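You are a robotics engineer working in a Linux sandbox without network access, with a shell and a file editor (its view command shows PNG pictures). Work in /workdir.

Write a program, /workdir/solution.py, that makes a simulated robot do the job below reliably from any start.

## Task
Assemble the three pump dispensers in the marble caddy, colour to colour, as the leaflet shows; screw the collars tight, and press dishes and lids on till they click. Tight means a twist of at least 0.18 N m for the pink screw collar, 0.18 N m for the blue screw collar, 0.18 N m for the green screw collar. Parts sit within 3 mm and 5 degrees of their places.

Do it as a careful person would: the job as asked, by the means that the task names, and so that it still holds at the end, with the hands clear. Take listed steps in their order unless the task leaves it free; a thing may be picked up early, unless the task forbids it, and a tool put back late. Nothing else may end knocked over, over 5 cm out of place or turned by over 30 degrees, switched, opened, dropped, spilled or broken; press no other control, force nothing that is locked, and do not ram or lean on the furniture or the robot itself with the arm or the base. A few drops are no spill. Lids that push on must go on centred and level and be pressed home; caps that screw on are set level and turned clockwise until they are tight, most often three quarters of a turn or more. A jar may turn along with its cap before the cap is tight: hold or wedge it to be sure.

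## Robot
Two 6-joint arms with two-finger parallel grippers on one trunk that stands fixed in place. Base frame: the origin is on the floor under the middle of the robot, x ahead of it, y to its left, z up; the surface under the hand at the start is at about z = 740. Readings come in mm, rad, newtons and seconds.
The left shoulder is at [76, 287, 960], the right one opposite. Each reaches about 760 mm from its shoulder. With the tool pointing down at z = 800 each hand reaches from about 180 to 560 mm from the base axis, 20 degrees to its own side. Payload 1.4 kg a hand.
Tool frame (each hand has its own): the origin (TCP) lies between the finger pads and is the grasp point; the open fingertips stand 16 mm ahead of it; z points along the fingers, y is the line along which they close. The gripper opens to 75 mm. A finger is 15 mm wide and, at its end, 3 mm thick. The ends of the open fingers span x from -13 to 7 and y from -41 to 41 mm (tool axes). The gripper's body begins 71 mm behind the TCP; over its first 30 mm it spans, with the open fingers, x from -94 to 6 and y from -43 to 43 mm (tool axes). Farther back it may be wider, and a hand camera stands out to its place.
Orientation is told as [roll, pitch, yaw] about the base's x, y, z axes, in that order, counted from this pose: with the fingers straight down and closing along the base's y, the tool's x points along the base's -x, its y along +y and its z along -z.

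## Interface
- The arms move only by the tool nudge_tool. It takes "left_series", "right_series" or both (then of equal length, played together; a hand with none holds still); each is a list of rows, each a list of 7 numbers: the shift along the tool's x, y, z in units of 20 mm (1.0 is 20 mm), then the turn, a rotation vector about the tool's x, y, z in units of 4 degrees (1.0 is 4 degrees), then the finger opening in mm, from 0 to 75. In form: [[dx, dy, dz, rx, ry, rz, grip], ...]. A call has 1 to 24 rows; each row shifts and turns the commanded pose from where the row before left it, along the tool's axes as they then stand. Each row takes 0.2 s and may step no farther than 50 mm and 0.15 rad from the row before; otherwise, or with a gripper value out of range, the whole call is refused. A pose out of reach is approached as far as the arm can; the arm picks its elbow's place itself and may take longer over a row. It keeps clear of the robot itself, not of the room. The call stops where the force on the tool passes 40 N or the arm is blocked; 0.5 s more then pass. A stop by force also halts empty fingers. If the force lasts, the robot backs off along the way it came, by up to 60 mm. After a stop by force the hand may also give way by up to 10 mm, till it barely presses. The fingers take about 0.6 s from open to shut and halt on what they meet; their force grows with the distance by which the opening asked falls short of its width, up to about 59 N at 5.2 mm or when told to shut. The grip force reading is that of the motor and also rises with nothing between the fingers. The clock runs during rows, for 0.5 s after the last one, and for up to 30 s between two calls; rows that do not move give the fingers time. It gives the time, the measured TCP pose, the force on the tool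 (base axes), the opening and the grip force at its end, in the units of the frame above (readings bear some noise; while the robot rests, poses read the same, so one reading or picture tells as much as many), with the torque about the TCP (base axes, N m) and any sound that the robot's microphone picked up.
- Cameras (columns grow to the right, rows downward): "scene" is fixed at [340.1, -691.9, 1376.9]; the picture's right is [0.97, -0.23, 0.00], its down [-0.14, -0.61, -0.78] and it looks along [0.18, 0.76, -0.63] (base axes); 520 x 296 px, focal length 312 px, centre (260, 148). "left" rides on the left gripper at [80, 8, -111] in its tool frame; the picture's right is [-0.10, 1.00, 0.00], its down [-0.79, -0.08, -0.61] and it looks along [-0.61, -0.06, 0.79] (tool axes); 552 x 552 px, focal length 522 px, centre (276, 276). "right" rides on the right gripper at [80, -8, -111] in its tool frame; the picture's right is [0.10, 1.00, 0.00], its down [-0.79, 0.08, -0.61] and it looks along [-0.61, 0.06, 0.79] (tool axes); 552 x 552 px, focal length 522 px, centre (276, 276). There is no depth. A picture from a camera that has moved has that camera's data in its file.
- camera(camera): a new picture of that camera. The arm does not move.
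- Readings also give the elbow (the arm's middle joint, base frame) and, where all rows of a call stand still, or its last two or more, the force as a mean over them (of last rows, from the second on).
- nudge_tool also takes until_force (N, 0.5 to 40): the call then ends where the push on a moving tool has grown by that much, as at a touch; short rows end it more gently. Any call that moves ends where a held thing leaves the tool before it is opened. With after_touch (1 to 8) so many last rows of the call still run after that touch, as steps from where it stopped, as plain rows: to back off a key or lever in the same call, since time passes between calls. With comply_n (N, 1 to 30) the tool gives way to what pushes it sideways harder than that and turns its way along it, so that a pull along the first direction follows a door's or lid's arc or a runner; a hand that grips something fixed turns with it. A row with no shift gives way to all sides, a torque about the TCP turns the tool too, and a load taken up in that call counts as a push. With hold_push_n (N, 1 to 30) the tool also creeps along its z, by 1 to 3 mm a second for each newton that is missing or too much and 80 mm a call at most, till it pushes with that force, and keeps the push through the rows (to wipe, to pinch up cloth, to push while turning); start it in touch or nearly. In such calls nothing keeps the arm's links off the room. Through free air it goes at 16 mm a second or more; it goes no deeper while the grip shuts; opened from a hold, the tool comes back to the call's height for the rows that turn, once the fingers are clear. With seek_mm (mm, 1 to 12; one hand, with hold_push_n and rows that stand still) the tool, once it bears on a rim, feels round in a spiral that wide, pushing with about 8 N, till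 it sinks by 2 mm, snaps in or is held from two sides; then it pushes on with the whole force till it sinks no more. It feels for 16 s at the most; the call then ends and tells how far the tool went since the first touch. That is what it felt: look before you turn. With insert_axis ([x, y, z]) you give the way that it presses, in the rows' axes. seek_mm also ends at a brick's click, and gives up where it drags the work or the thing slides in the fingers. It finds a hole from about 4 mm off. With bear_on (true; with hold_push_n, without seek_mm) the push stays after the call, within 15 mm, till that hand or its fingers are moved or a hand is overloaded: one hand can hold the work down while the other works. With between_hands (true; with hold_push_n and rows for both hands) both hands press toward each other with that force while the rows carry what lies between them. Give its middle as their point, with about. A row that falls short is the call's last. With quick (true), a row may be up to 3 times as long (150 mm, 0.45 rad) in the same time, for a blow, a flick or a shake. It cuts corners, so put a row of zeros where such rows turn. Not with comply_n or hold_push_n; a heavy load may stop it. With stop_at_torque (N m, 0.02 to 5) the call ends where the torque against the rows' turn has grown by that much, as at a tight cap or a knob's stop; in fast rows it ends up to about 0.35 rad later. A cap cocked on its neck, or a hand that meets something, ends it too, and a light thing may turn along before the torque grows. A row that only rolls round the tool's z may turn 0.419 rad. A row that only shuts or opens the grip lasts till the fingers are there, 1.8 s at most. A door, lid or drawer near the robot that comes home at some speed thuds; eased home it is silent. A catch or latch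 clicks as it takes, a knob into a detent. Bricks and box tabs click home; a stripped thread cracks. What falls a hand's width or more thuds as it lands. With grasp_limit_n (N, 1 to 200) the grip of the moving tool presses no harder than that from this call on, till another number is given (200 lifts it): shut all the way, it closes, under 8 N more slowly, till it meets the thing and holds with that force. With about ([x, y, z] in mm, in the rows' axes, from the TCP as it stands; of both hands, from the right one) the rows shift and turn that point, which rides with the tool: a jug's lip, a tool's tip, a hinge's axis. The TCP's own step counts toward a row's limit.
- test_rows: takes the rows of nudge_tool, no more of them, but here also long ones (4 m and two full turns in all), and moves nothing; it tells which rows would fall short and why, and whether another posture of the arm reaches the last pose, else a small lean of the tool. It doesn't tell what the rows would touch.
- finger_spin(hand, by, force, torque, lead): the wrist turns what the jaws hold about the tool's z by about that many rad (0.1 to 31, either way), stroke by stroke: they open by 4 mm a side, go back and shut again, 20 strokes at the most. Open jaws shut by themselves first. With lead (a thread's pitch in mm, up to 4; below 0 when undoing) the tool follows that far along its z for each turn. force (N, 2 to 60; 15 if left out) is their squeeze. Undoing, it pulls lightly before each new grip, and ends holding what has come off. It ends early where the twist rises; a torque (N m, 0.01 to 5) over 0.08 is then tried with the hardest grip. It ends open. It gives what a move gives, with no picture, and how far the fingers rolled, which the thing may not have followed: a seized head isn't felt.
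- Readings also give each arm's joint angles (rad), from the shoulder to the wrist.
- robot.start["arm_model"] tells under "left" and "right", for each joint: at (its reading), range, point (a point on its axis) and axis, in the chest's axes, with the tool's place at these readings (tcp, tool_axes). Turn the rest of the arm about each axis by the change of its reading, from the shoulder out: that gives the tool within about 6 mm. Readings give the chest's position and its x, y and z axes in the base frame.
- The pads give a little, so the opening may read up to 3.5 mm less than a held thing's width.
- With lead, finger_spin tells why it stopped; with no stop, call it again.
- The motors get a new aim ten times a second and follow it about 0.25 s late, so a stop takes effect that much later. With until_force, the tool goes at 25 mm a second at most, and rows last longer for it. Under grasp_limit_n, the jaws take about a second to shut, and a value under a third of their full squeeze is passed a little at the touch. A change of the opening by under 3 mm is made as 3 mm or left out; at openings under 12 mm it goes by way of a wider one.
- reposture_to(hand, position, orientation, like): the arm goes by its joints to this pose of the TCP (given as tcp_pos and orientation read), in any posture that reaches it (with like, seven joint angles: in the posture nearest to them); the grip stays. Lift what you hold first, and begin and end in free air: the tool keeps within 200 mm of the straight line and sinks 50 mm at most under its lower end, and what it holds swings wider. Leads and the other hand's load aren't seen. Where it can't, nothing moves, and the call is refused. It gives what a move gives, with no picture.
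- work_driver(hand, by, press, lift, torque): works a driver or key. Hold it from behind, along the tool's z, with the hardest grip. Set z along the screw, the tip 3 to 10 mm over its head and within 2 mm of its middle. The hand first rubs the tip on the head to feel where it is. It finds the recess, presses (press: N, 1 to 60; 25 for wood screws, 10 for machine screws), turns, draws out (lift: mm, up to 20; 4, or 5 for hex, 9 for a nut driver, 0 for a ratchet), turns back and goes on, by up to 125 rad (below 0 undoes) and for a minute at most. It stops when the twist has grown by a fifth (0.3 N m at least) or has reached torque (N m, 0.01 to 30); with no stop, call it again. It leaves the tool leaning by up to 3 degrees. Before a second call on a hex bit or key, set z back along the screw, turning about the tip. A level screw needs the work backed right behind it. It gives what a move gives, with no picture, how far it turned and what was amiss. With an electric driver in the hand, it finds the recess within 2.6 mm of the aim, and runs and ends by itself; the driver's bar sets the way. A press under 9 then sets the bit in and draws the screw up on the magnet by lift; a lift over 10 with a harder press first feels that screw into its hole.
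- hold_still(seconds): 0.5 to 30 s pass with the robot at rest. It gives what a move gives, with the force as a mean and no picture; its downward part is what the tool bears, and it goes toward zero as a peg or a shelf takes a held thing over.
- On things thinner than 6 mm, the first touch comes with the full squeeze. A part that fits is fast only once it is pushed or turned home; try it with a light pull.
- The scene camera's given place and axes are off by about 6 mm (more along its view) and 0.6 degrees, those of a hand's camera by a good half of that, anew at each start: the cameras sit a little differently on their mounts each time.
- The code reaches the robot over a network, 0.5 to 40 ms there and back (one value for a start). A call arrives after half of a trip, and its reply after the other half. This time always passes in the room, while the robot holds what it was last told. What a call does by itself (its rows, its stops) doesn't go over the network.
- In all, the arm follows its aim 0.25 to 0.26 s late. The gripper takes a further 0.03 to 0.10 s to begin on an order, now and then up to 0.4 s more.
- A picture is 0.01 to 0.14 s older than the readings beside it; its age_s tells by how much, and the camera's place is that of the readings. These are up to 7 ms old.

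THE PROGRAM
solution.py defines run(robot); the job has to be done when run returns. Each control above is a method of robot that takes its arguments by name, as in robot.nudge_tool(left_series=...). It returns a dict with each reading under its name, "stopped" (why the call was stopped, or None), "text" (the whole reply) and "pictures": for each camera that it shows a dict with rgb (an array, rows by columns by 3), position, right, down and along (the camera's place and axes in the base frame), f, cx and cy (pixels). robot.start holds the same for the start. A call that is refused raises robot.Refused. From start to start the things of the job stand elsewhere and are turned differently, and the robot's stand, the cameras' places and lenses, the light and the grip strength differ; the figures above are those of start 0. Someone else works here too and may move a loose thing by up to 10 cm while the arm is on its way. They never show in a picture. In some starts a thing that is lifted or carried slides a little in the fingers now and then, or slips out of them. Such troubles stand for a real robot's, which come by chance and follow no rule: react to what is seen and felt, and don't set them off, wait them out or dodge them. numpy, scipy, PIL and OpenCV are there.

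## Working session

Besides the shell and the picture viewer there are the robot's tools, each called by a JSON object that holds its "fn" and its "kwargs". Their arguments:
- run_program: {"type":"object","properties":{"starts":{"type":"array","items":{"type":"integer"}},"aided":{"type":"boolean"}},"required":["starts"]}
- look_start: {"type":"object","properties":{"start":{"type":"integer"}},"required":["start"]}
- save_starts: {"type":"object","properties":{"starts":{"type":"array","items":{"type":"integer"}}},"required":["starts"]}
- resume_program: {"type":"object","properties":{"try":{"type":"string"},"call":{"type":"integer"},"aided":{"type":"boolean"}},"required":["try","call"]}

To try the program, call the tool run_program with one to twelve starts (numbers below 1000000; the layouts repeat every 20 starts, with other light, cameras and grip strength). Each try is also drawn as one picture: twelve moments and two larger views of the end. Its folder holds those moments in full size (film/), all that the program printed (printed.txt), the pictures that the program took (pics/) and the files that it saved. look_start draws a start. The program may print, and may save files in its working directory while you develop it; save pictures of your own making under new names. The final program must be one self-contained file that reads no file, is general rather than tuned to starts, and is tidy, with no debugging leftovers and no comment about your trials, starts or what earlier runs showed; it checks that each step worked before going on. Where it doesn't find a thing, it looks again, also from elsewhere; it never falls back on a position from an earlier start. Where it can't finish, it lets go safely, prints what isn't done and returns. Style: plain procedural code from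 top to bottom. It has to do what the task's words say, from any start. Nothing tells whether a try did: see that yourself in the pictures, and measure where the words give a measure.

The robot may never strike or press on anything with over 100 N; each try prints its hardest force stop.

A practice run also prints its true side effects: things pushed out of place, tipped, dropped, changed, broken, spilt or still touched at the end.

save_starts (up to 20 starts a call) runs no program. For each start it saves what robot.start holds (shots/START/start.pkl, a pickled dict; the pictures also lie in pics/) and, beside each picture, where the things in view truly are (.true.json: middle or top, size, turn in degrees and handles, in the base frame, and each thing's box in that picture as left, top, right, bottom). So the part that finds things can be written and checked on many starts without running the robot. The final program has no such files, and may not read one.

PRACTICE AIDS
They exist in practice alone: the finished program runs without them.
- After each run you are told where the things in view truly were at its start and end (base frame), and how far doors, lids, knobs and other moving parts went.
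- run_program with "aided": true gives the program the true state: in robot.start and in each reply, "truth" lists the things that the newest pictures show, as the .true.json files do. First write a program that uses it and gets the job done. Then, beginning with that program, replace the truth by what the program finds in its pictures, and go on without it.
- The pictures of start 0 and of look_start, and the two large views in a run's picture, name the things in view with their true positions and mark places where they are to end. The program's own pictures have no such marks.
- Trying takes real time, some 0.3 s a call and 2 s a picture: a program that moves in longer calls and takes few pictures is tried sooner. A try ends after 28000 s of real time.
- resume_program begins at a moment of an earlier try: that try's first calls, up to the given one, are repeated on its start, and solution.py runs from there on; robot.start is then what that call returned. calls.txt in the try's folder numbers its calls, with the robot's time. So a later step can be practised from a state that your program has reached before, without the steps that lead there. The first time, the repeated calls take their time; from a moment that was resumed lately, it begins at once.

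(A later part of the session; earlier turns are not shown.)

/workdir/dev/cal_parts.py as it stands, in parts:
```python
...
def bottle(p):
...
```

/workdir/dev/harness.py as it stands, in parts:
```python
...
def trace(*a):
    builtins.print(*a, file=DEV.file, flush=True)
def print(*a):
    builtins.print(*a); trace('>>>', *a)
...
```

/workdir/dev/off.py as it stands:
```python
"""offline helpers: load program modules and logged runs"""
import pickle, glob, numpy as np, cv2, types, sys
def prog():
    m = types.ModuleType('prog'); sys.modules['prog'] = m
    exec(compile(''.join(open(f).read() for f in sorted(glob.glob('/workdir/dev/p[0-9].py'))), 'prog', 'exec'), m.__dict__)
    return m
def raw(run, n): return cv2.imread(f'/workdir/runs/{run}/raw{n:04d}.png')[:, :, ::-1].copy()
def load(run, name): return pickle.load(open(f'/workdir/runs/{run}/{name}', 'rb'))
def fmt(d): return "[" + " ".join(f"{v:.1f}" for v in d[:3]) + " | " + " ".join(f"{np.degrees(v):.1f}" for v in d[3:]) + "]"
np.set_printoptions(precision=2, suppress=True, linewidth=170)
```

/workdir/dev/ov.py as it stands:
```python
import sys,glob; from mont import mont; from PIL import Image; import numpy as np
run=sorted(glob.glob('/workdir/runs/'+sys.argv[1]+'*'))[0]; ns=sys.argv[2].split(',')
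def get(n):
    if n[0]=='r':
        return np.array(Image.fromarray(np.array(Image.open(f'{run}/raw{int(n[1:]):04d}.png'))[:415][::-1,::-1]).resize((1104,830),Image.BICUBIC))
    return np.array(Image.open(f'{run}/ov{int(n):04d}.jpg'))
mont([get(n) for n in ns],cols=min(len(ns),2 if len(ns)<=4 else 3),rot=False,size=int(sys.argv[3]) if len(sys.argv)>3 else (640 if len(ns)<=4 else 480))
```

```bash
cd /workdir; ls runs/023_start3 | head -30; ls runs/023_start3/film; cat runs/023_start3/printed.txt; grep -n "dish" runs/023_start3/trace.txt | sed -n 1,80p | cut -c1-200
```

```text
bottle_blue.ck
bottle_green.ck
bottle_pink.ck
calls.txt
collar_blue.ck
collar_green.ck
collar_pink.ck
core_blue.ck
core_green.ck
core_pink.ck
dish_blue.ck
dish_green.ck
dish_pink.ck
film
film.png
fits.pkl
lens.pkl
lid_green.ck
lid_pink.ck
log.pkl
ov0006.jpg
ov0008.jpg
ov0010.jpg
ov0012.jpg
ov0014.jpg
ov0016.jpg
ov0018.jpg
ov0020.jpg
ov0022.jpg
ov0027.jpg
00_0s.png
01_36s.png
02_99s.png
03_145s.png
04_231s.png
05_320s.png
06_499s.png
07_686s.png
08_853s.png
09_1007s.png
10_1250s.png
11_1412s.png
the caddy can't be seen under the pink collar
the right hand did not get through (stopped in row 6 (right hand): the held thing left the tool; the commanded pose is now the measured one)
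the blue dish can't be found
the blue dish can't be found
the blue dish can't be found
the blue dish can't be found
the blue dish can't be found
Not fitted: blue dish, blue lid
cpu 216 calls 754
15:     spot pink dish (0.96, 34, [459.0, -251.0, 748.0], 0) 0.7s
16:     spot blue dish (0.94, 33, [456.0, -176.0, 748.0], 0) 0.6s
17:     spot green dish (0.86, 32, [463.0, -325.0, 748.0], 0) 0.5s
746:CHECKPOINT dish_pink 528
747:PLAN pink dish {'side': 'right', 'cost': 8.4, 'tilt': 40.0, 'swing': 0.0, 'pick_yaw': 7.0, 'place_yaw': 42.7} 2.4s
749:     pink dish ok q 0.77 n 52 tint 1.00 [1.3 -0.9 1.1 | -0.0 -0.0 0.0]
751:     pink dish ok q 0.86 n 74 tint 1.00 [0.5 -0.1 -0.5 | -0.0 -0.2 0.0]
753:     pink dish ok q 0.77 n 67 tint 1.00 [0.4 0.2 -0.5 | -0.2 -0.0 0.0]
756:     pink dish ok q 0.89 n 59 tint 1.00 [-0.2 0.9 0.3 | 1.0 0.2 0.0]
758:     pink dish ok q 0.93 n 60 tint 1.00 [-0.1 0.0 0.0 | 0.2 0.3 0.0]
760:     pink dish ok q 0.86 n 56 tint 1.00 [0.1 -0.1 0.1 | -0.1 -0.3 -0.0]
764:     pink dish ok q 0.88 n 57 tint 1.00 [0.1 0.2 -0.1 | 0.1 0.1 -0.0]
770:     pink dish ok q 0.90 n 54 tint 1.00 [0.1 0.1 -0.2 | -0.9 0.9 0.0]
776:     pink dish ok q 0.88 n 52 tint 1.00 [-0.1 -0.1 0.1 | -0.1 -0.0 -0.0]
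782:     pink dish ok q 0.88 n 52 tint 1.00 [-0.0 0.1 -0.0 | 0.0 0.2 -0.0]
788:     pink dish ok q 0.86 n 52 tint 1.00 [0.0 0.1 -0.0 | 0.0 0.0 -0.0]
793:     pink dish ok q 0.90 n 58 tint 1.00 [-0.1 -0.1 0.0 | -0.0 -0.0 0.0]
798:     pink dish ok q 0.91 n 58 tint 1.00 [0.0 -0.0 -0.0 | -0.1 0.0 0.0]
804:     pink dish ok q 0.87 n 56 tint 1.00 [-0.2 -0.3 0.1 | -0.0 0.0 -0.0]
813:     pink dish ok q 0.88 n 73 tint 1.00 [-0.6 -1.0 -0.9 | -0.2 -0.1 0.0]
815:CHECKPOINT dish_blue 562
816:PLAN blue dish {'side': 'right', 'cost': 7.2, 'tilt': 30.0, 'swing': 0.0, 'pick_yaw': 17.4, 'place_yaw': 37.4} 2.3s
818:     blue dish ok q 0.80 n 65 tint 1.00 [2.8 0.8 -0.8 | 0.0 0.4 0.0]
820:     blue dish ok q 0.63 n 58 tint 1.00 [0.7 -0.4 -0.0 | 0.0 0.1 0.0]
822:     blue dish ok q 0.83 n 72 tint 1.00 [-0.1 -0.6 0.2 | -0.2 0.3 -0.0]
825:     blue dish ok q 0.93 n 63 tint 1.00 [-0.2 -0.2 0.3 | 0.3 0.0 -0.0]
827:     blue dish ok q 0.88 n 58 tint 1.00 [0.4 0.3 -0.2 | 0.7 -0.4 0.0]
831:     spot blue dish None 0.8s
833:     spot blue dish None 0.8s
835:     spot blue dish None 0.8s
837:     spot blue dish None 0.8s
839:     spot blue dish None 0.9s
841:     spot blue dish None 0.7s
843:     spot blue dish None 0.9s
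845:     spot blue dish None 0.6s
847:     spot blue dish None 0.9s
848:>>> the blue dish can't be found
850:     spot blue dish None 0.9s
852:     spot blue dish None 0.8s
854:     spot blue dish None 0.7s
856:     spot blue dish None 0.8s
858:     spot blue dish None 0.7s
860:     spot blue dish None 0.6s
862:     spot blue dish None 0.8s
864:     spot blue dish None 0.8s
866:     spot blue dish None 0.8s
867:>>> the blue dish can't be found
869:     spot blue dish None 1.0s
871:     spot blue dish None 1.0s
873:     spot blue dish None 0.8s
875:     spot blue dish None 0.9s
877:     spot blue dish None 0.8s
879:     spot blue dish None 0.8s
881:     spot blue dish None 1.0s
883:     spot blue dish None 0.8s
885:     spot blue dish None 0.8s
886:>>> the blue dish can't be found
888:     spot blue dish None 0.8s
890:     spot blue dish None 0.8s
892:     spot blue dish None 0.7s
894:     spot blue dish None 0.9s
896:     spot blue dish None 0.8s
898:     spot blue dish None 0.7s
900:     spot blue dish None 0.9s
902:     spot blue dish None 0.8s
904:     spot blue dish None 0.8s
905:>>> the blue dish can't be found
907:     spot blue dish None 0.8s
909:     spot blue dish None 0.8s
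911:     spot blue dish None 0.6s
913:     spot blue dish None 0.8s
915:     spot blue dish None 1.0s
917:     spot blue dish None 0.8s
919:     spot blue dish None 0.8s
921:     spot blue dish None 0.7s
923:     spot blue dish None 0.9s
924:>>> the blue dish can't be found
925:CHECKPOINT dish_green 671
926:PLAN green dish {'side': 'right', 'cost': 6.4, 'tilt': 25.0, 'swing': 0.0, 'pick_yaw': -3.6, 'place_yaw': 31.5} 1.6s
928:     green dish ok q 0.85 n 62 tint 1.00 [1.8 -0.1 2.0 | 0.1 0.1 0.0]
```

```bash
cd /workdir; ./py dev/ov.py 023_start1/ 330,r330 2>&1 || true; ls -d runs/023*; grep -n -B3 -A12 "#330" runs/023_start1/trace.txt | cut -c1-200
```

```text
Traceback (most recent call last):
  File "/workdir/dev/ov.py", line 7, in <module>
    mont([get(n) for n in ns],cols=min(len(ns),2 if len(ns)<=4 else 3),rot=False,size=int(sys.argv[3]) if len(sys.argv)>3 else (640 if len(ns)<=4 else 480))
          ~~~^^^
  File "/workdir/dev/ov.py", line 6, in get
    return np.array(Image.open(f'{run}/ov{int(n):04d}.jpg'))
                    ~~~~~~~~~~^^^^^^^^^^^^^^^^^^^^^^^^^^^^^
NotADirectoryError: [Errno 20] Not a directory: '/workdir/runs/023_start1/bottle_blue.ck/ov0330.jpg'
runs/023_start1
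runs/023_start12
runs/023_start2
runs/023_start3
runs/023_start4
runs/023_start5
452-     blue bottle ok q 0.87 n 126 tint 1.00 [0.2 0.2 -0.3 | 0.1 -0.1 0.5]
453-  OFF [1.4 -0.4 27.5 | 0.2 0.0 0.0] truth ([488.0, 40.0, 858.0], 16.0, 0) ([487.0, 40.0, 789.0], -90.0, 0)
454-  push 3.0 rows 12 F [0.1, 1.0, -0.5] T [-0.01, 0.0, 0.0] yaw 39
455: #330 t=614 tool [474.58  29.43 845.23] open 36.9
456-     blue collar ok q 0.71 n 50 tint 1.00 [-0.2 -0.2 0.2 | -0.2 0.3 -0.0]
457-     caddy FAIL q 0.58 n 310 tint 1.00 [-0.3 -0.5 0.8 | -0.1 -0.2 0.2]
458-     caddy FAIL q 0.58 n 312 tint 1.00 [-0.3 -0.5 0.9 | -0.1 -0.3 0.2]
459->>> the caddy can't be seen under the blue collar
460- #333 t=620 tool [420.01  37.81 891.68] open 36.9
461-     blue collar ok q 0.73 n 60 tint 1.00 [-0.0 -0.0 0.0 | -0.0 -0.0 -0.0]
462-     caddy FAIL q 0.19 n 81 tint 0.00 [-0.2 0.2 -1.3 | -0.8 -0.4 1.7]
463-     caddy FAIL q 0.26 n 104 tint 0.00 [11.1 3.3 -9.0 | 0.2 -0.2 -0.1]
464- #335 t=624 tool [379.96 -18.79 946.86] open 36.9
465-     spot caddy None 7.5s
466- #337 t=635 tool [ 350.31 -101.43  950.97] open 36.9
467-     spot caddy None 4.8s
```

```bash
cd /workdir; ./py dev/ov.py 023_start1 330,r330 900
```

```text
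(no output)
```

View /tmp/a.png

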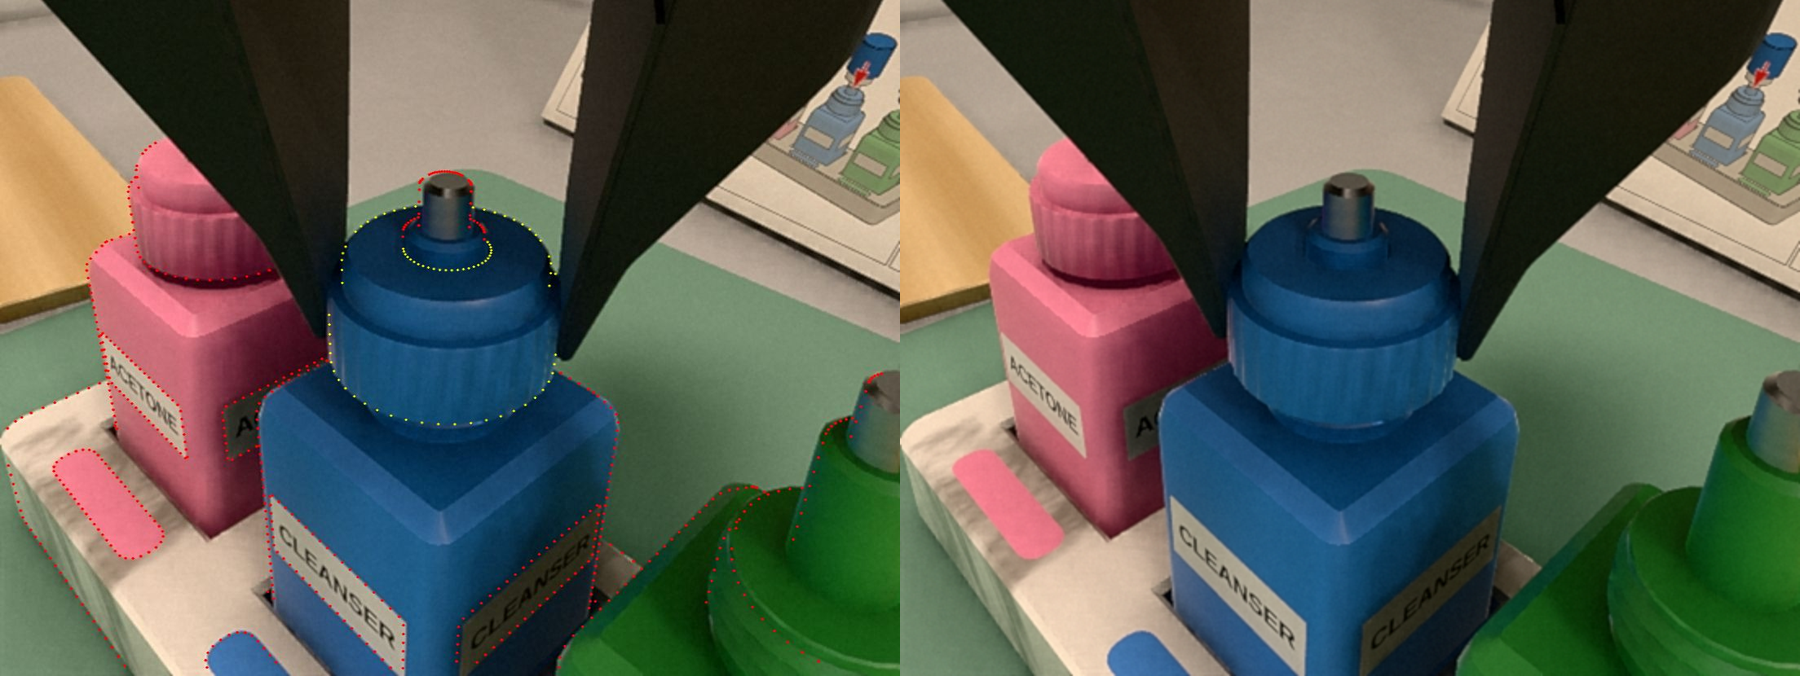

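```bash
cd /workdir; sed -n 815,850p runs/023_start3/trace.txt | cut -c1-220; sed -n 568,580p runs/023_start3/calls.txt | cut -c1-250
```

```text
CHECKPOINT dish_blue 562
PLAN blue dish {'side': 'right', 'cost': 7.2, 'tilt': 30.0, 'swing': 0.0, 'pick_yaw': 17.4, 'place_yaw': 37.4} 2.3s
 #564 t=1066 tool [ 452.27 -175.13  829.51] open 51.6
     blue dish ok q 0.80 n 65 tint 1.00 [2.8 0.8 -0.8 | 0.0 0.4 0.0]
 #566 t=1068 tool [ 453.86 -176.09  786.64] open 51.6
     blue dish ok q 0.63 n 58 tint 1.00 [0.7 -0.4 -0.0 | 0.0 0.1 0.0]
 #568 t=1070 tool [ 454.34 -177.78  770.23] open 51.6
     blue dish ok q 0.83 n 72 tint 1.00 [-0.1 -0.6 0.2 | -0.2 0.3 -0.0]
  grip 28.6 36.4 part in tool [ 0.34 -0.18  0.31]
 #570 t=1072 tool [ 455.12 -177.63  769.33] open 28.6
     blue dish ok q 0.93 n 63 tint 1.00 [-0.2 -0.2 0.3 | 0.3 0.0 -0.0]
 #572 t=1075 tool [ 452.54 -178.05  806.9 ] open 28.6
     blue dish ok q 0.88 n 58 tint 1.00 [0.4 0.3 -0.2 | 0.7 -0.4 0.0]
  !573 stopped in row 6 (right hand): the held thing left the tool; the commanded pose is now the measured one thud
>>> the right hand did not get through (stopped in row 6 (right hand): the held thing left the tool; the commanded pose is now the measured one)
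 #577 t=1083 tool [ 370.89 -182.18  947.26] open 42.9
     spot blue dish None 0.8s
 #579 t=1086 tool [ 338.87 -250.76  948.82] open 42.9
     spot blue dish None 0.8s
 #581 t=1090 tool [ 382.59 -275.46  949.7 ] open 42.9
     spot blue dish None 0.8s
 #583 t=1096 tool [ 360.63 -107.62  948.33] open 42.9
     spot blue dish None 0.8s
 #585 t=1099 tool [ 418.2  -180.44  947.27] open 42.9
     spot blue dish None 0.9s
 #587 t=1103 tool [ 316.52 -225.15  946.81] open 42.9
     spot blue dish None 0.7s
 #589 t=1107 tool [378.2  -89.53 949.24] open 42.9
     spot blue dish None 0.9s
 #591 t=1111 tool [ 287.19 -108.82  946.36] open 42.9
     spot blue dish None 0.6s
 #593 t=1115 tool [ 459.9  -116.48  950.89] open 42.9
     spot blue dish None 0.9s
>>> the blue dish can't be found
 #596 t=1121 tool [ 343.51 -264.34  948.51] open 42.9
     spot blue dish None 0.9s
568 1070.1 s camera
569 1072.2 s nudge_tool
570 1072.3 s camera
571 1074.8 s nudge_tool
572 1074.8 s camera
573 1077.3 s nudge_tool
574 1078.8 s nudge_tool
575 1080.2 s nudge_tool
576 1082.7 s nudge_tool
577 1082.7 s camera
578 1085.8 s nudge_tool
579 1085.8 s camera
580 1090.4 s nudge_tool
```

View /workdir/runs/023_start3/film.png

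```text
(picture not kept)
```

```bash
cd /workdir; ./py dev/ov.py 023_start3 r583,r593,r572,r589 800; ./py - <<'E'
from off import *
L=load('023_start3','log.pkl')
for name,kw,rep in L:
    if rep['n'] in (570,572,573,574,575,577,583):
        print(rep['n'],name,rep.get('right_tcp_pos'),rep.get('right_opening'),rep.get('heard'))
        if rep['n']==573:
            for r in kw['right_series']: print(np.round(r,2))
            print(rep['text'][:900])
        for t in rep.get('truth') or []:
            if 'dish' in t['name'] or 'blue dust' in t['name']: print('   ',{k:v for k,v in t.items() if k!='box'})
E
```

```text
570 camera None None None
    {'name': 'steel pump dish', 'centre': [441.0, -176.0, 757.0], 'size': [29.0, 29.0, 18.0], 'yaw': -87.0, 'tilt': 1, 'foot_top_z': [748.0, 766.0]}
    {'name': 'steel pump dish', 'centre': [488.0, 108.0, 859.0], 'size': [29.0, 29.0, 18.0], 'yaw': -51.0, 'tilt': 0, 'foot_top_z': [850.0, 868.0]}
    {'name': 'blue dust lid', 'centre': [519.0, -171.0, 767.0], 'size': [38.0, 38.0, 38.0], 'yaw': -87.0, 'tilt': 0, 'foot_top_z': [748.0, 787.0]}
    {'name': 'steel pump dish', 'centre': [449.0, -325.0, 757.0], 'size': [29.0, 29.0, 18.0], 'yaw': -87.0, 'tilt': 0, 'foot_top_z': [748.0, 766.0]}
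572 camera None None None
    {'name': 'steel pump dish', 'centre': [439.0, -177.0, 795.0], 'size': [29.0, 29.0, 18.0], 'yaw': -87.0, 'tilt': 1, 'foot_top_z': [785.0, 804.0]}
    {'name': 'steel pump dish', 'centre': [488.0, 108.0, 859.0], 'size': [29.0, 29.0, 18.0], 'yaw': -51.0, 'tilt': 0, 'foot_top_z': [850.0, 868.0]}
    {'name': 'blue dust lid', 'centre': [519.0, -171.0, 767.0], 'size': [38.0, 38.0, 38.0], 'yaw': -87.0, 'tilt': 0, 'foot_top_z': [748.0, 787.0]}
    {'name': 'steel pump dish', 'centre': [449.0, -325.0, 757.0], 'size': [29.0, 29.0, 18.0], 'yaw': -87.0, 'tilt': 0, 'foot_top_z': [748.0, 766.0]}
573 nudge_tool [448.2, -167.1, 906.4] 0.0 thud
[-0.57  0.03 -1.11 -0.01 -0.    0.01  0.  ]
[-0.55  0.02 -1.13 -0.    0.    0.    0.  ]
[-0.55  0.02 -1.13 -0.    0.    0.    0.  ]
[-0.55  0.02 -1.13 -0.   -0.    0.    0.  ]
[0. 0. 0. 0. 0. 0. 0.]
[-0.69  0.88  0.25 -0.27 -0.02 -0.58  0.  ]
[-0.67  0.91  0.27 -0.27 -0.02 -0.58  0.  ]
[-0.64  0.94  0.29 -0.27 -0.02 -0.58  0.  ]
[-0.61  0.97  0.3  -0.27 -0.02 -0.58  0.  ]
[-0.58  1.    0.32 -0.27 -0.02 -0.58  0.  ]
[-0.55  1.03  0.33 -0.28 -0.02 -0.58  0.  ]
[-0.51  1.06  0.35 -0.28 -0.02 -0.58  0.  ]
[-0.48  1.09  0.36 -0.28 -0.02 -0.58  0.  ]
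[0. 0. 0. 0. 0. 0. 0.]
[0. 0. 0. 0. 0. 0. 0.]
[0. 0. 0. 0. 0. 0. 0.]
clock: 1077.3
left_tcp_pos: [282.9, 324.9, 982.6]
left_orientation: [-0.023, -0.166, -0.056]
left_wrist_force: [-0.6, 0.0, -0.4]
left_ft_torque: [0.0, 0.0, -0.02]
left_opening: 25.7
left_grip_force: 0.2
left_joint angles: [-0.115, -0.166, 0.0, 1.951, 1.196, 1.52, -0.169]
left_elbow: [36.9, 296.9, 1220.0]
right_tcp_pos: [448.2, -167.1, 906.4]
right_orientation: [0.022, -0.455, 0.348]
right_wrist_force: [-2.1, -1.5, 0.1]
right_ft_torque: [0.01, -0.01, -0.03]
right_opening: 0.0
right_grip_force: 0.0
right_joint angles: [0.319, 0.314, 0.0, 1.777, 0.595, 1.536, -0.026]
right_elbow: [157.2, -267.9, 1210.8]
right joints allow a turn about the tool's z of: [2.094, -2.094]
chest position: [0.1, 0.0, 960.0]
chest axes: [[1.0, 0.0, 0.0], [0.0, 1.0, 0.0], [0.0, 0.0, 1.0]]
heard: thud
stopped in row 6 (right hand): the held thing left the tool; the commanded pose is now the measured one
    {'name': 'steel pump dish', 'centre': [540.0, -115.0, 756.0], 'size': [29.0, 29.0, 18.0], 'yaw': 11.0, 'tilt': 84, 'foot_top_z': [734.0, 777.0]}
    {'name': 'steel pump dish', 'centre': [488.0, 108.0, 859.0], 'size': [29.0, 29.0, 18.0], 'yaw': -51.0, 'tilt': 0, 'foot_top_z': [850.0, 868.0]}
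    {'name': 'blue dust lid', 'centre': [529.0, -172.0, 767.0], 'size': [38.0, 38.0, 38.0], 'yaw': -94.0, 'tilt': 0, 'foot_top_z': [748.0, 787.0]}
    {'name': 'steel pump dish', 'centre': [449.0, -325.0, 757.0], 'size': [29.0, 29.0, 18.0], 'yaw': -87.0, 'tilt': 0, 'foot_top_z': [748.0, 766.0]}
574 nudge_tool [448.1, -167.0, 906.2] 42.9 None
    {'name': 'steel pump dish', 'centre': [539.0, -115.0, 755.0], 'size': [29.0, 29.0, 18.0], 'yaw': 3.0, 'tilt': 90, 'foot_top_z': [734.0, 776.0]}
    {'name': 'steel pump dish', 'centre': [488.0, 108.0, 859.0], 'size': [29.0, 29.0, 18.0], 'yaw': -51.0, 'tilt': 0, 'foot_top_z': [850.0, 868.0]}
    {'name': 'blue dust lid', 'centre': [529.0, -172.0, 767.0], 'size': [38.0, 38.0, 38.0], 'yaw': -94.0, 'tilt': 0, 'foot_top_z': [748.0, 787.0]}
    {'name': 'steel pump dish', 'centre': [449.0, -325.0, 757.0], 'size': [29.0, 29.0, 18.0], 'yaw': -87.0, 'tilt': 0, 'foot_top_z': [748.0, 766.0]}
575 nudge_tool [448.2, -166.6, 932.2] 42.9 None
    {'name': 'steel pump dish', 'centre': [539.0, -115.0, 755.0], 'size': [29.0, 29.0, 18.0], 'yaw': 3.0, 'tilt': 90, 'foot_top_z': [734.0, 776.0]}
    {'name': 'steel pump dish', 'centre': [488.0, 108.0, 859.0], 'size': [29.0, 29.0, 18.0], 'yaw': -51.0, 'tilt': 0, 'foot_top_z': [850.0, 868.0]}
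    {'name': 'blue dust lid', 'centre': [529.0, -172.0, 767.0], 'size': [38.0, 38.0, 38.0], 'yaw': -94.0, 'tilt': 0, 'foot_top_z': [748.0, 787.0]}
    {'name': 'steel pump dish', 'centre': [449.0, -325.0, 757.0], 'size': [29.0, 29.0, 18.0], 'yaw': -87.0, 'tilt': 0, 'foot_top_z': [748.0, 766.0]}
577 camera None None None
    {'name': 'steel pump dish', 'centre': [539.0, -115.0, 755.0], 'size': [29.0, 29.0, 18.0], 'yaw': 3.0, 'tilt': 90, 'foot_top_z': [734.0, 776.0]}
    {'name': 'steel pump dish', 'centre': [488.0, 108.0, 859.0], 'size': [29.0, 29.0, 18.0], 'yaw': -51.0, 'tilt': 0, 'foot_top_z': [850.0, 868.0]}
    {'name': 'blue dust lid', 'centre': [529.0, -172.0, 767.0], 'size': [38.0, 38.0, 38.0], 'yaw': -94.0, 'tilt': 0, 'foot_top_z': [748.0, 787.0]}
    {'name': 'steel pump dish', 'centre': [449.0, -325.0, 757.0], 'size': [29.0, 29.0, 18.0], 'yaw': -87.0, 'tilt': 0, 'foot_top_z': [748.0, 766.0]}
583 camera None None None
    {'name': 'steel pump dish', 'centre': [539.0, -115.0, 755.0], 'size': [29.0, 29.0, 18.0], 'yaw': 3.0, 'tilt': 90, 'foot_top_z': [734.0, 776.0]}
    {'name': 'steel pump dish', 'centre': [488.0, 108.0, 859.0], 'size': [29.0, 29.0, 18.0], 'yaw': -51.0, 'tilt': 0, 'foot_top_z': [850.0, 868.0]}
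    {'name': 'blue dust lid', 'centre': [529.0, -172.0, 767.0], 'size': [38.0, 38.0, 38.0], 'yaw': -94.0, 'tilt': 0, 'foot_top_z': [748.0, 787.0]}
    {'name': 'steel pump dish', 'centre': [449.0, -325.0, 757.0], 'size': [29.0, 29.0, 18.0], 'yaw': -87.0, 'tilt': 0, 'foot_top_z': [748.0, 766.0]}
```

View /tmp/a.png

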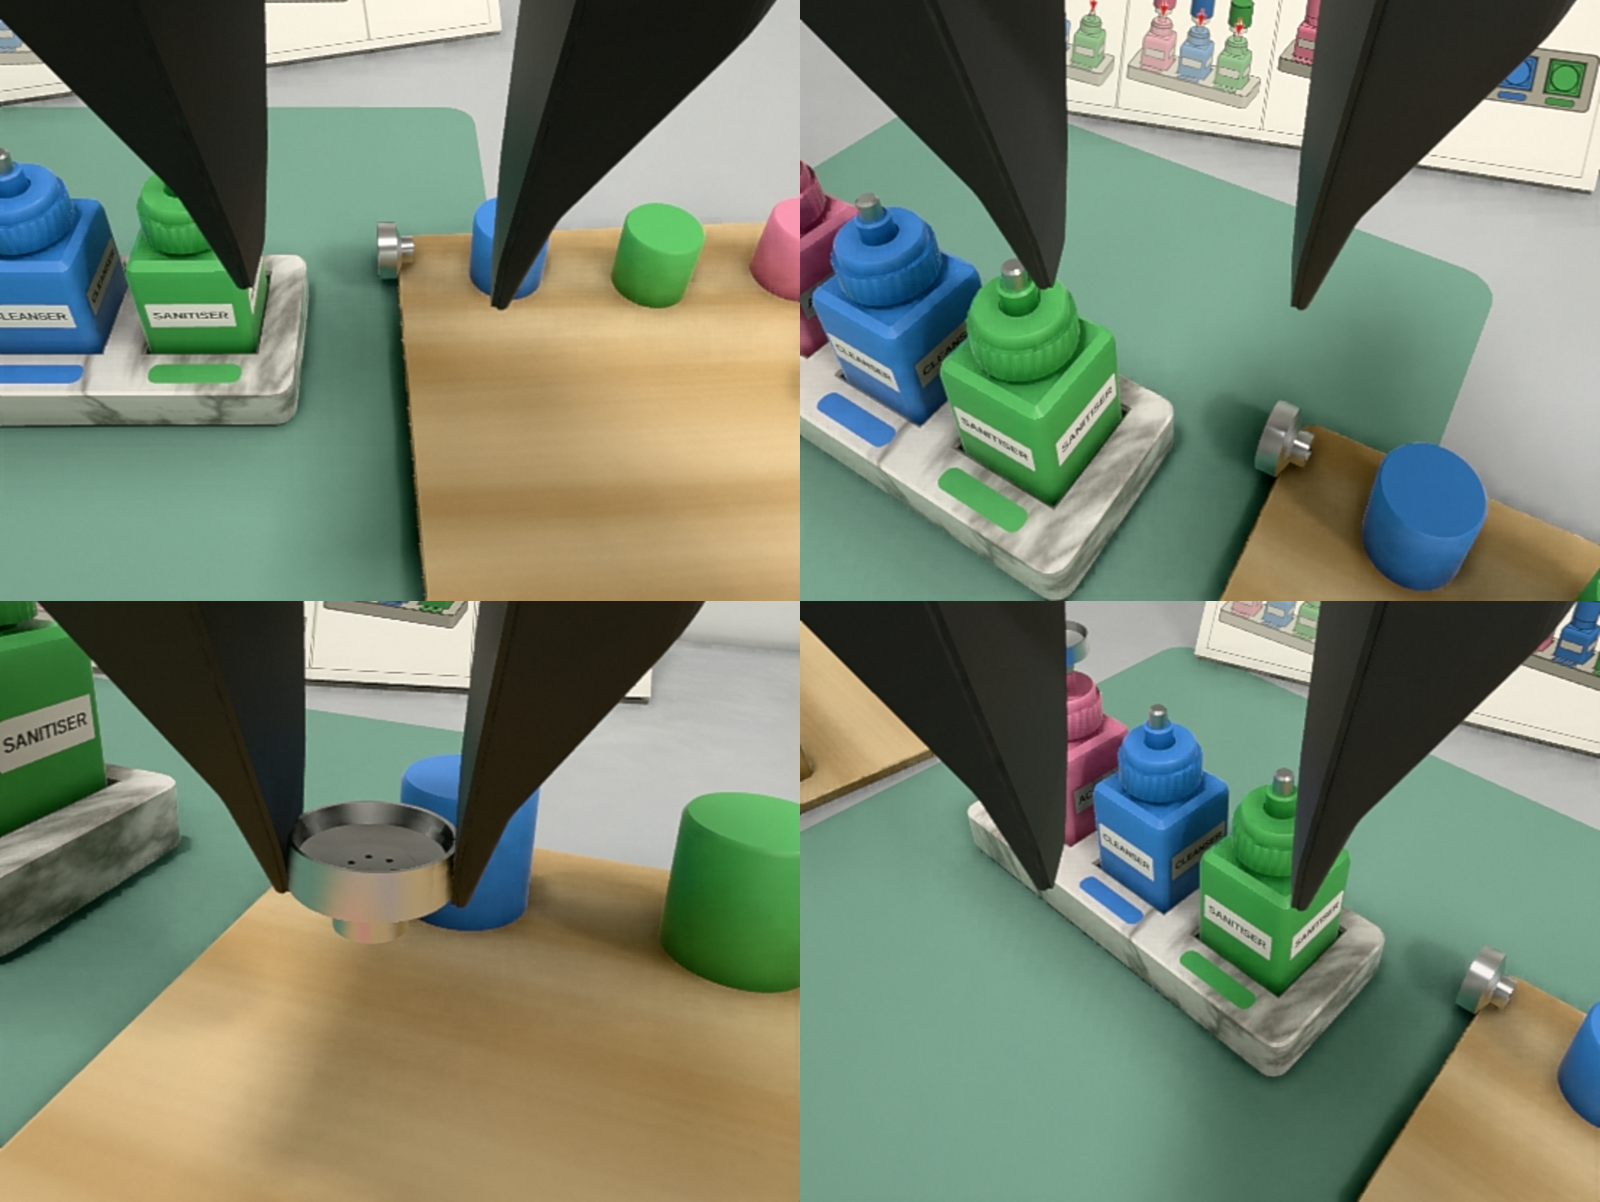

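```bash
cd /workdir; cat runs/023_start5/printed.txt; grep -n ">>>" runs/023_start5/trace.txt; N=$(grep -n ">>>" runs/023_start5/trace.txt | head -1 | cut -d: -f1); sed -n $((N-25)),$((N+45))p runs/023_start5/trace.txt | cut -c1-190
```

```text
the blue core is not in the fingers as it should be
the blue core is not in the fingers as it should be
the blue core is not in the fingers as it should be
the blue core is not in the fingers as it should be
the pink core is not in the fingers as it should be
All three dispensers are assembled.
cpu 207 calls 725
205:>>> the blue core is not in the fingers as it should be
224:>>> the blue core is not in the fingers as it should be
243:>>> the blue core is not in the fingers as it should be
262:>>> the blue core is not in the fingers as it should be
330:>>> the pink core is not in the fingers as it should be
1105:>>> All three dispensers are assembled.
1106:>>> cpu 207 calls 725
 #142 t=256 tool [367.36 417.02 835.5 ] open 34.6
     blue core ok q 0.83 n 68 tint 1.00 [0.1 -0.4 0.1 | 0.2 0.2 0.0]
  grip 11.5 41.3 part in tool [-1.58 -0.04  0.07]
 #144 t=258 tool [366.42 417.32 834.08] open 11.5
     blue core ok q 0.96 n 55 tint 1.00 [-0.0 0.1 0.1 | -0.6 0.1 -0.0]
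 #146 t=260 tool [364.5  416.73 874.55] open 11.5
     blue core ok q 0.92 n 77 tint 1.00 [0.6 0.3 0.1 | 0.3 -0.6 -0.0]
 #148 t=265 tool [461.66  90.21 962.18] open 11.5
     blue core ok q 0.93 n 77 tint 1.00 [0.4 0.2 0.0 | 0.1 -0.4 -0.0]
     caddy ok q 0.84 n 293 tint 1.00 [-0.8 -0.3 -0.3 | -0.0 -0.1 -0.0]
     blue bottle ok q 0.85 n 96 tint 1.00 [-0.3 0.0 0.0 | -0.2 0.0 -0.0]
 #151 t=270 tool [472.21  33.46 920.77] open 11.5
     blue core ok q 0.95 n 78 tint 1.00 [-0.2 0.2 0.1 | 0.1 0.1 -0.0]
     caddy ok q 0.87 n 259 tint 1.00 [0.9 1.1 0.6 | -0.1 -0.2 0.0]
     blue bottle ok q 0.84 n 76 tint 1.00 [-0.1 0.2 0.1 | 0.0 -0.1 -0.0]
  OFF [-0.4 -1.7 69.6 | -0.0 0.3 0.0] truth ([486.0, 39.0, 883.0], -129.0, 0) ([487.0, 40.0, 789.0], -90.0, 0)
 #153 t=273 tool [471.31  34.89 896.03] open 11.5
     blue core ok q 0.83 n 59 tint 1.00 [-0.4 0.2 -0.1 | 0.2 0.4 -0.0]
     caddy ok q 0.69 n 319 tint 1.00 [0.2 0.3 0.4 | -0.1 -0.2 0.0]
     blue bottle ok q 0.87 n 114 tint 1.00 [-0.2 0.5 0.4 | -0.0 -0.4 0.2]
  OFF [-1.9 -0.4 44.0 | 0.3 1.1 0.0] truth ([485.0, 40.0, 858.0], -129.0, 0) ([487.0, 40.0, 789.0], -90.0, 0)
  push 3.0 rows 19 F [-1.0, 0.2, 1.0] T [-0.03, -0.01, 0.02] yaw -33
 #155 t=278 tool [472.06  35.97 850.84] open 11.5
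     blue core FAIL q 0.91 n 16 tint 1.00 [-0.1 -0.3 -0.3 | 0.0 0.4 -0.0]
     blue core FAIL q 0.92 n 15 tint 1.00 [0.6 0.1 -1.8 | 1.4 1.4 -0.0]
>>> the blue core is not in the fingers as it should be
 #158 t=284 tool [459.97  91.97 951.88] open 11.5
     blue core ok q 0.93 n 76 tint 1.00 [0.6 -0.3 0.0 | -0.3 -0.6 -0.0]
     caddy ok q 0.85 n 331 tint 1.00 [0.2 0.2 -0.1 | 0.1 -0.2 0.3]
     blue bottle ok q 0.91 n 122 tint 1.00 [-0.3 0.1 -0.0 | -0.2 0.0 -0.3]
 #161 t=289 tool [473.43  34.78 920.57] open 11.5
     blue core ok q 0.94 n 77 tint 1.00 [-0.2 0.0 0.1 | -0.0 0.1 -0.0]
     caddy ok q 0.85 n 254 tint 1.00 [-1.1 -1.5 0.0 | -0.2 -0.2 -0.4]
     blue bottle ok q 0.84 n 76 tint 1.00 [-0.1 0.1 0.1 | 0.0 -0.1 0.1]
  OFF [1.4 0.2 69.1 | -0.4 0.3 0.0] truth ([488.0, 41.0, 883.0], -129.0, 0) ([487.0, 40.0, 789.0], -90.0, 0)
 #163 t=292 tool [472.23  33.98 901.2 ] open 11.5
     blue core ok q 0.85 n 62 tint 1.00 [-0.2 0.4 -0.2 | 0.4 0.3 0.0]
     caddy ok q 0.77 n 305 tint 1.00 [-0.3 -0.3 -0.3 | -0.1 -0.2 -0.1]
     blue bottle ok q 0.85 n 104 tint 1.00 [-0.2 0.4 0.5 | -0.0 -0.4 0.1]
  OFF [0.7 0.7 49.5 | 0.6 0.7 0.0] truth ([487.0, 41.0, 864.0], -129.0, 0) ([487.0, 40.0, 789.0], -90.0, 0)
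  push 3.0 rows 21 F [0.4, 0.1, -1.2] T [0.02, 0.01, -0.01] yaw -33
 #165 t=298 tool [470.94  34.13 851.81] open 11.5
     blue core FAIL q 0.94 n 18 tint 1.00 [0.1 -0.3 -0.4 | 0.2 0.4 0.0]
     blue core FAIL q 0.85 n 15 tint 1.00 [0.2 -0.3 -0.8 | 0.4 0.8 0.0]
>>> the blue core is not in the fingers as it should be
 #168 t=304 tool [459.84  88.63 952.88] open 11.5
     blue core ok q 0.90 n 74 tint 1.00 [0.4 -0.4 0.1 | -0.4 -0.5 -0.0]
     caddy ok q 0.83 n 326 tint 1.00 [1.2 2.1 0.1 | -0.1 -0.2 0.5]
     blue bottle ok q 0.86 n 114 tint 1.00 [-0.3 0.2 0.1 | -0.1 0.0 -0.2]
 #171 t=309 tool [472.7   35.01 919.96] open 11.5
     blue core ok q 0.93 n 76 tint 1.00 [-0.2 0.1 0.1 | 0.1 0.1 -0.0]
     caddy ok q 0.82 n 254 tint 1.00 [-1.1 -1.9 0.2 | -0.2 -0.2 -0.4]
     blue bottle ok q 0.84 n 76 tint 1.00 [-0.1 0.1 -0.0 | 0.0 -0.1 0.2]
  OFF [1.0 1.1 68.6 | -0.0 0.2 0.0] truth ([488.0, 42.0, 882.0], -129.0, 0) ([487.0, 40.0, 789.0], -90.0, 0)
 #173 t=312 tool [470.91  32.29 901.12] open 11.5
     blue core ok q 0.90 n 65 tint 1.00 [-0.2 0.3 -0.1 | 0.3 0.3 0.0]
     caddy ok q 0.73 n 293 tint 1.00 [0.3 0.0 0.0 | -0.1 -0.1 -0.0]
     blue bottle ok q 0.82 n 101 tint 1.00 [-0.1 0.5 0.6 | -0.0 -0.5 0.1]
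  OFF [-0.9 -1.7 49.1 | 0.2 0.6 0.0] truth ([486.0, 39.0, 863.0], -129.0, 0) ([487.0, 40.0, 789.0], -90.0, 0)
  push 3.0 rows 21 F [0.4, -0.8, 0.2] T [0.08, 0.05, 0.02] yaw -33
 #175 t=318 tool [470.54  33.82 852.39] open 11.5
     blue core FAIL q 0.70 n 16 tint 1.00 [0.1 -0.3 -0.4 | 0.1 0.4 -0.0]
     blue core FAIL q 0.87 n 16 tint 1.00 [-0.0 -0.2 -0.8 | 0.4 0.9 -0.0]
>>> the blue core is not in the fingers as it should be
 #178 t=324 tool [457.38  87.84 953.43] open 11.5
     blue core ok q 0.92 n 77 tint 1.00 [0.3 -0.4 0.1 | -0.4 -0.3 -0.0]
     caddy ok q 0.83 n 322 tint 1.00 [1.1 1.6 0.2 | 0.1 -0.2 0.4]
     blue bottle ok q 0.90 n 116 tint 1.00 [-0.3 -0.1 0.1 | -0.0 0.2 -0.2]
 #181 t=329 tool [473.33  34.68 919.42] open 11.5
     blue core ok q 0.87 n 74 tint 1.00 [-0.2 0.1 0.1 | 0.1 0.1 -0.0]
     caddy ok q 0.85 n 265 tint 1.00 [-1.3 -1.5 -0.0 | 0.2 -0.1 -0.2]
```

```bash
cd /workdir; ./py dev/ov.py 023_start5 153,155,r155,146 800
```

```text
(no output)
```

View /tmp/a.png

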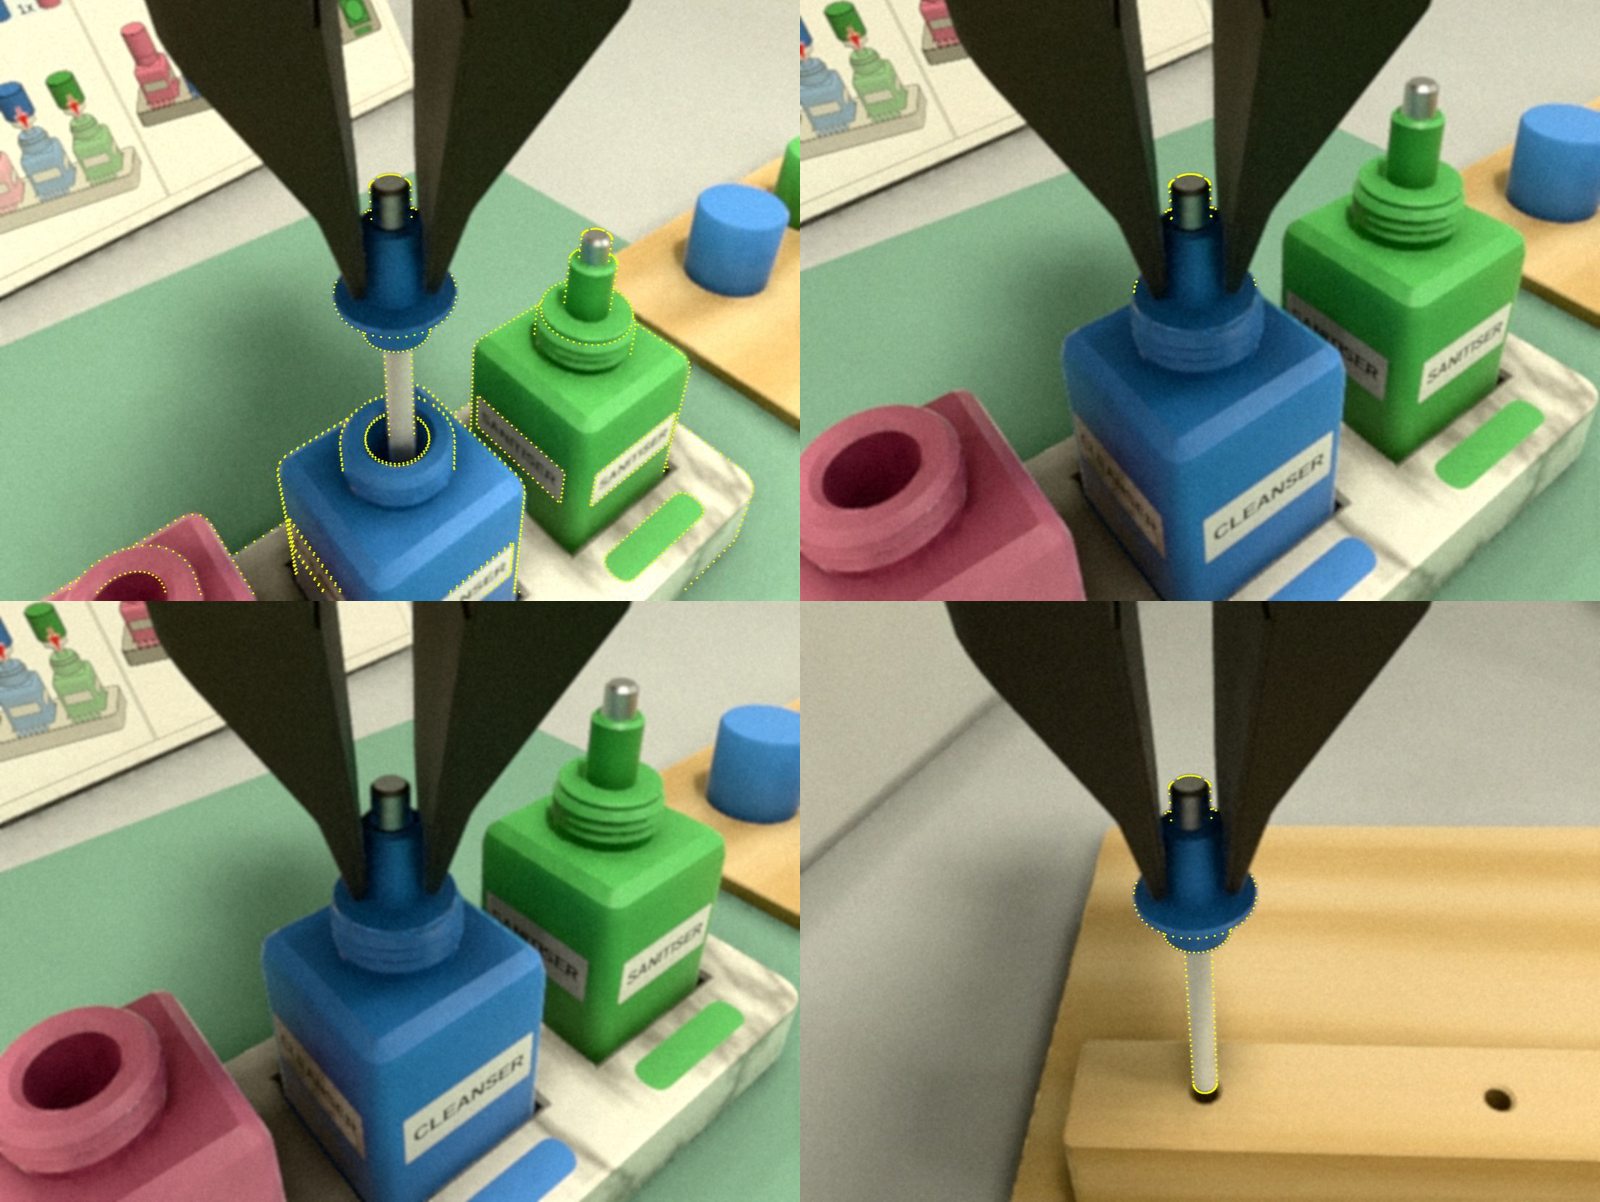

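```bash
cd /workdir
./py - <<'E'
import re,glob,collections,numpy as np
S=collections.defaultdict(list)
for f in glob.glob('/workdir/runs/023_*/trace.txt'):
    for l in open(f):
        m=re.match(r'\s+(?:\w+ )?(\w+) (ok|FAIL) q ([\d.]+) n (\d+)',l)
        if m: S[m[1]].append((float(m[3]),int(m[4]),m[2]))
for k,v in S.items():
    q=np.array([a for a,b,c in v]); n=np.array([b for a,b,c in v])
    print(k,len(v),'q pct',np.percentile(q,[0,1,5,25,50]).round(2),'n pct',np.percentile(n,[0,1,5,25,50]), 'fails',[(a,b) for a,b,c in v if c=='FAIL'][:25])
E
```

```text
bottle 775 q pct [0.64 0.67 0.74 0.81 0.86] n pct [ 21.   36.   52.7  95.  121. ] fails []
caddy 773 q pct [0.17 0.24 0.42 0.74 0.82] n pct [ 22.    48.32  82.2  168.   239.  ] fails [(0.58, 310), (0.58, 312), (0.19, 81), (0.26, 104), (0.23, 94), (0.21, 86), (0.25, 86), (0.23, 90), (0.18, 81), (0.17, 62), (0.2, 78), (0.19, 70), (0.28, 93), (0.27, 88), (0.53, 80), (0.51, 80), (0.55, 122), (0.56, 122), (0.3, 102), (0.59, 256), (0.59, 141), (0.58, 307), (0.58, 309), (0.42, 194), (0.36, 188)]
core 211 q pct [0.62 0.7  0.76 0.87 0.92] n pct [13.  15.1 22.  56.  74. ] fails [(0.91, 16), (0.92, 15), (0.94, 18), (0.85, 15), (0.7, 16), (0.87, 16), (1.0, 18), (0.93, 16), (0.94, 20), (0.84, 13)]
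collar 469 q pct [0.43 0.7  0.75 0.85 0.9 ] n pct [35.   46.36 54.   61.   64.  ] fails [(0.43, 35)]
dish 160 q pct [0.09 0.65 0.72 0.82 0.87] n pct [ 8.   48.77 52.   56.   58.  ] fails [(0.09, 8)]
lid 138 q pct [0.72 0.74 0.82 0.91 0.96] n pct [41. 51. 55. 59. 63.] fails []
```

```bash
cd /workdir; for r in 1 12 2 3 4 5; do echo == $r; grep -n -B1 -A3 "FAIL" runs/023_start$r/trace.txt | grep -v "^--" | cut -c1-150 | grep -v "core FAIL" | head -${N:-14}; done 2>/dev/null | head -120
```

```text
== 1
456-     blue collar ok q 0.71 n 50 tint 1.00 [-0.2 -0.2 0.2 | -0.2 0.3 -0.0]
457:     caddy FAIL q 0.58 n 310 tint 1.00 [-0.3 -0.5 0.8 | -0.1 -0.2 0.2]
458:     caddy FAIL q 0.58 n 312 tint 1.00 [-0.3 -0.5 0.9 | -0.1 -0.3 0.2]
459->>> the caddy can't be seen under the blue collar
460- #333 t=620 tool [420.01  37.81 891.68] open 36.9
461-     blue collar ok q 0.73 n 60 tint 1.00 [-0.0 -0.0 0.0 | -0.0 -0.0 -0.0]
462:     caddy FAIL q 0.19 n 81 tint 0.00 [-0.2 0.2 -1.3 | -0.8 -0.4 1.7]
463:     caddy FAIL q 0.26 n 104 tint 0.00 [11.1 3.3 -9.0 | 0.2 -0.2 -0.1]
464- #335 t=624 tool [379.96 -18.79 946.86] open 36.9
465-     spot caddy None 7.5s
466- #337 t=635 tool [ 350.31 -101.43  950.97] open 36.9
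484-     blue collar ok q 0.65 n 56 tint 1.00 [-0.1 -0.1 0.0 | 0.1 0.1 -0.0]
485:     caddy FAIL q 0.23 n 94 tint 0.00 [-1.3 0.8 0.9 | 0.1 -0.2 0.6]
486:     caddy FAIL q 0.21 n 86 tint 0.20 [1.2 1.8 -1.1 | 0.5 0.4 0.4]
== 12
466-     blue collar ok q 0.72 n 44 tint 1.00 [-0.3 -0.2 0.1 | 0.2 -0.1 -0.0]
467:     caddy FAIL q 0.58 n 307 tint 1.00 [-0.6 -0.0 0.5 | 0.1 -0.2 -0.4]
468:     caddy FAIL q 0.58 n 309 tint 1.00 [-0.6 -0.0 0.5 | 0.1 -0.2 -0.4]
469->>> the caddy can't be seen under the blue collar
470- #339 t=620 tool [477.69   4.42 902.92] open 36.7
471-     blue collar ok q 0.72 n 54 tint 0.88 [-0.0 0.0 0.0 | 0.3 -0.4 0.0]
472:     caddy FAIL q 0.42 n 194 tint 1.00 [1.5 -3.0 -0.3 | -0.5 -0.2 -0.4]
473:     caddy FAIL q 0.36 n 188 tint 1.00 [2.0 -4.1 0.4 | -0.2 -0.5 0.2]
474- #341 t=625 tool [403.2  -36.28 951.  ] open 36.7
475-     spot caddy None 7.0s
476- #343 t=635 tool [ 363.4  -106.62  944.5 ] open 36.7
493- #360 t=700 tool [477.42   2.55 901.83] open 36.7
494:     blue collar FAIL q 0.43 n 35 tint 1.00 [-0.4 -0.5 0.6 | 0.5 -0.5 -0.0]
495-     blue collar ok q 0.69 n 55 tint 1.00 [0.7 0.7 0.3 | 6.6 -6.4 0.0]
== 2
770- #553 t=1041 tool [ 419.93 -230.17  792.38] open 51.5
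771:     blue dish FAIL q 0.09 n 8 tint 0.00 [1.1 0.6 2.1 | -0.0 0.0 0.0]
772->>> the blue dish is not where it was
773- #556 t=1047 tool [ 323.6 -237.   948.5] open 51.5
774-     spot blue dish (0.84, 31, [413.0, -161.0, 748.0], 0) 0.9s
887-     pink lid ok q 1.00 n 57 tint 1.00 [-0.0 -0.0 0.0 | -0.1 0.1 -0.0]
888:     caddy FAIL q 0.53 n 80 tint 0.50 [-1.7 1.4 0.5 | 0.6 -0.2 -1.0]
889:     caddy FAIL q 0.51 n 80 tint 0.50 [0.2 2.6 0.1 | 1.1 -0.9 -0.7]
890->>> the caddy can't be seen under the pink lid
891- #628 t=1174 tool [488.56  47.3  912.24] open 37.6
892-     pink lid ok q 1.00 n 57 tint 1.00 [-0.1 -0.0 0.0 | 0.0 0.2 -0.0]
== 3
293-     pink collar ok q 0.97 n 63 tint 0.88 [0.0 0.1 -0.1 | 0.1 -0.1 0.0]
294:     caddy FAIL q 0.55 n 122 tint 0.50 [-0.2 1.2 0.3 | 0.5 0.4 -0.9]
295:     caddy FAIL q 0.56 n 122 tint 0.50 [-0.3 1.5 0.0 | 0.7 0.2 -1.2]
296->>> the caddy can't be seen under the pink collar
297- #217 t=377 tool [426.76  58.19 894.85] open 36.8
298-     pink collar ok q 0.98 n 71 tint 0.88 [-0.1 -0.3 0.0 | -0.5 0.1 -0.0]
== 4
== 5
202- #155 t=278 tool [472.06  35.97 850.84] open 11.5
205->>> the blue core is not in the fingers as it should be
206- #158 t=284 tool [459.97  91.97 951.88] open 11.5
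207-     blue core ok q 0.93 n 76 tint 1.00 [0.6 -0.3 0.0 | -0.3 -0.6 -0.0]
221- #165 t=298 tool [470.94  34.13 851.81] open 11.5
224->>> the blue core is not in the fingers as it should be
225- #168 t=304 tool [459.84  88.63 952.88] open 11.5
226-     blue core ok q 0.90 n 74 tint 1.00 [0.4 -0.4 0.1 | -0.4 -0.5 -0.0]
240- #175 t=318 tool [470.54  33.82 852.39] open 11.5
243->>> the blue core is not in the fingers as it should be
244- #178 t=324 tool [457.38  87.84 953.43] open 11.5
245-     blue core ok q 0.92 n 77 tint 1.00 [0.3 -0.4 0.1 | -0.4 -0.3 -0.0]
259- #185 t=337 tool [470.95  33.37 851.59] open 11.5
262->>> the blue core is not in the fingers as it should be
```

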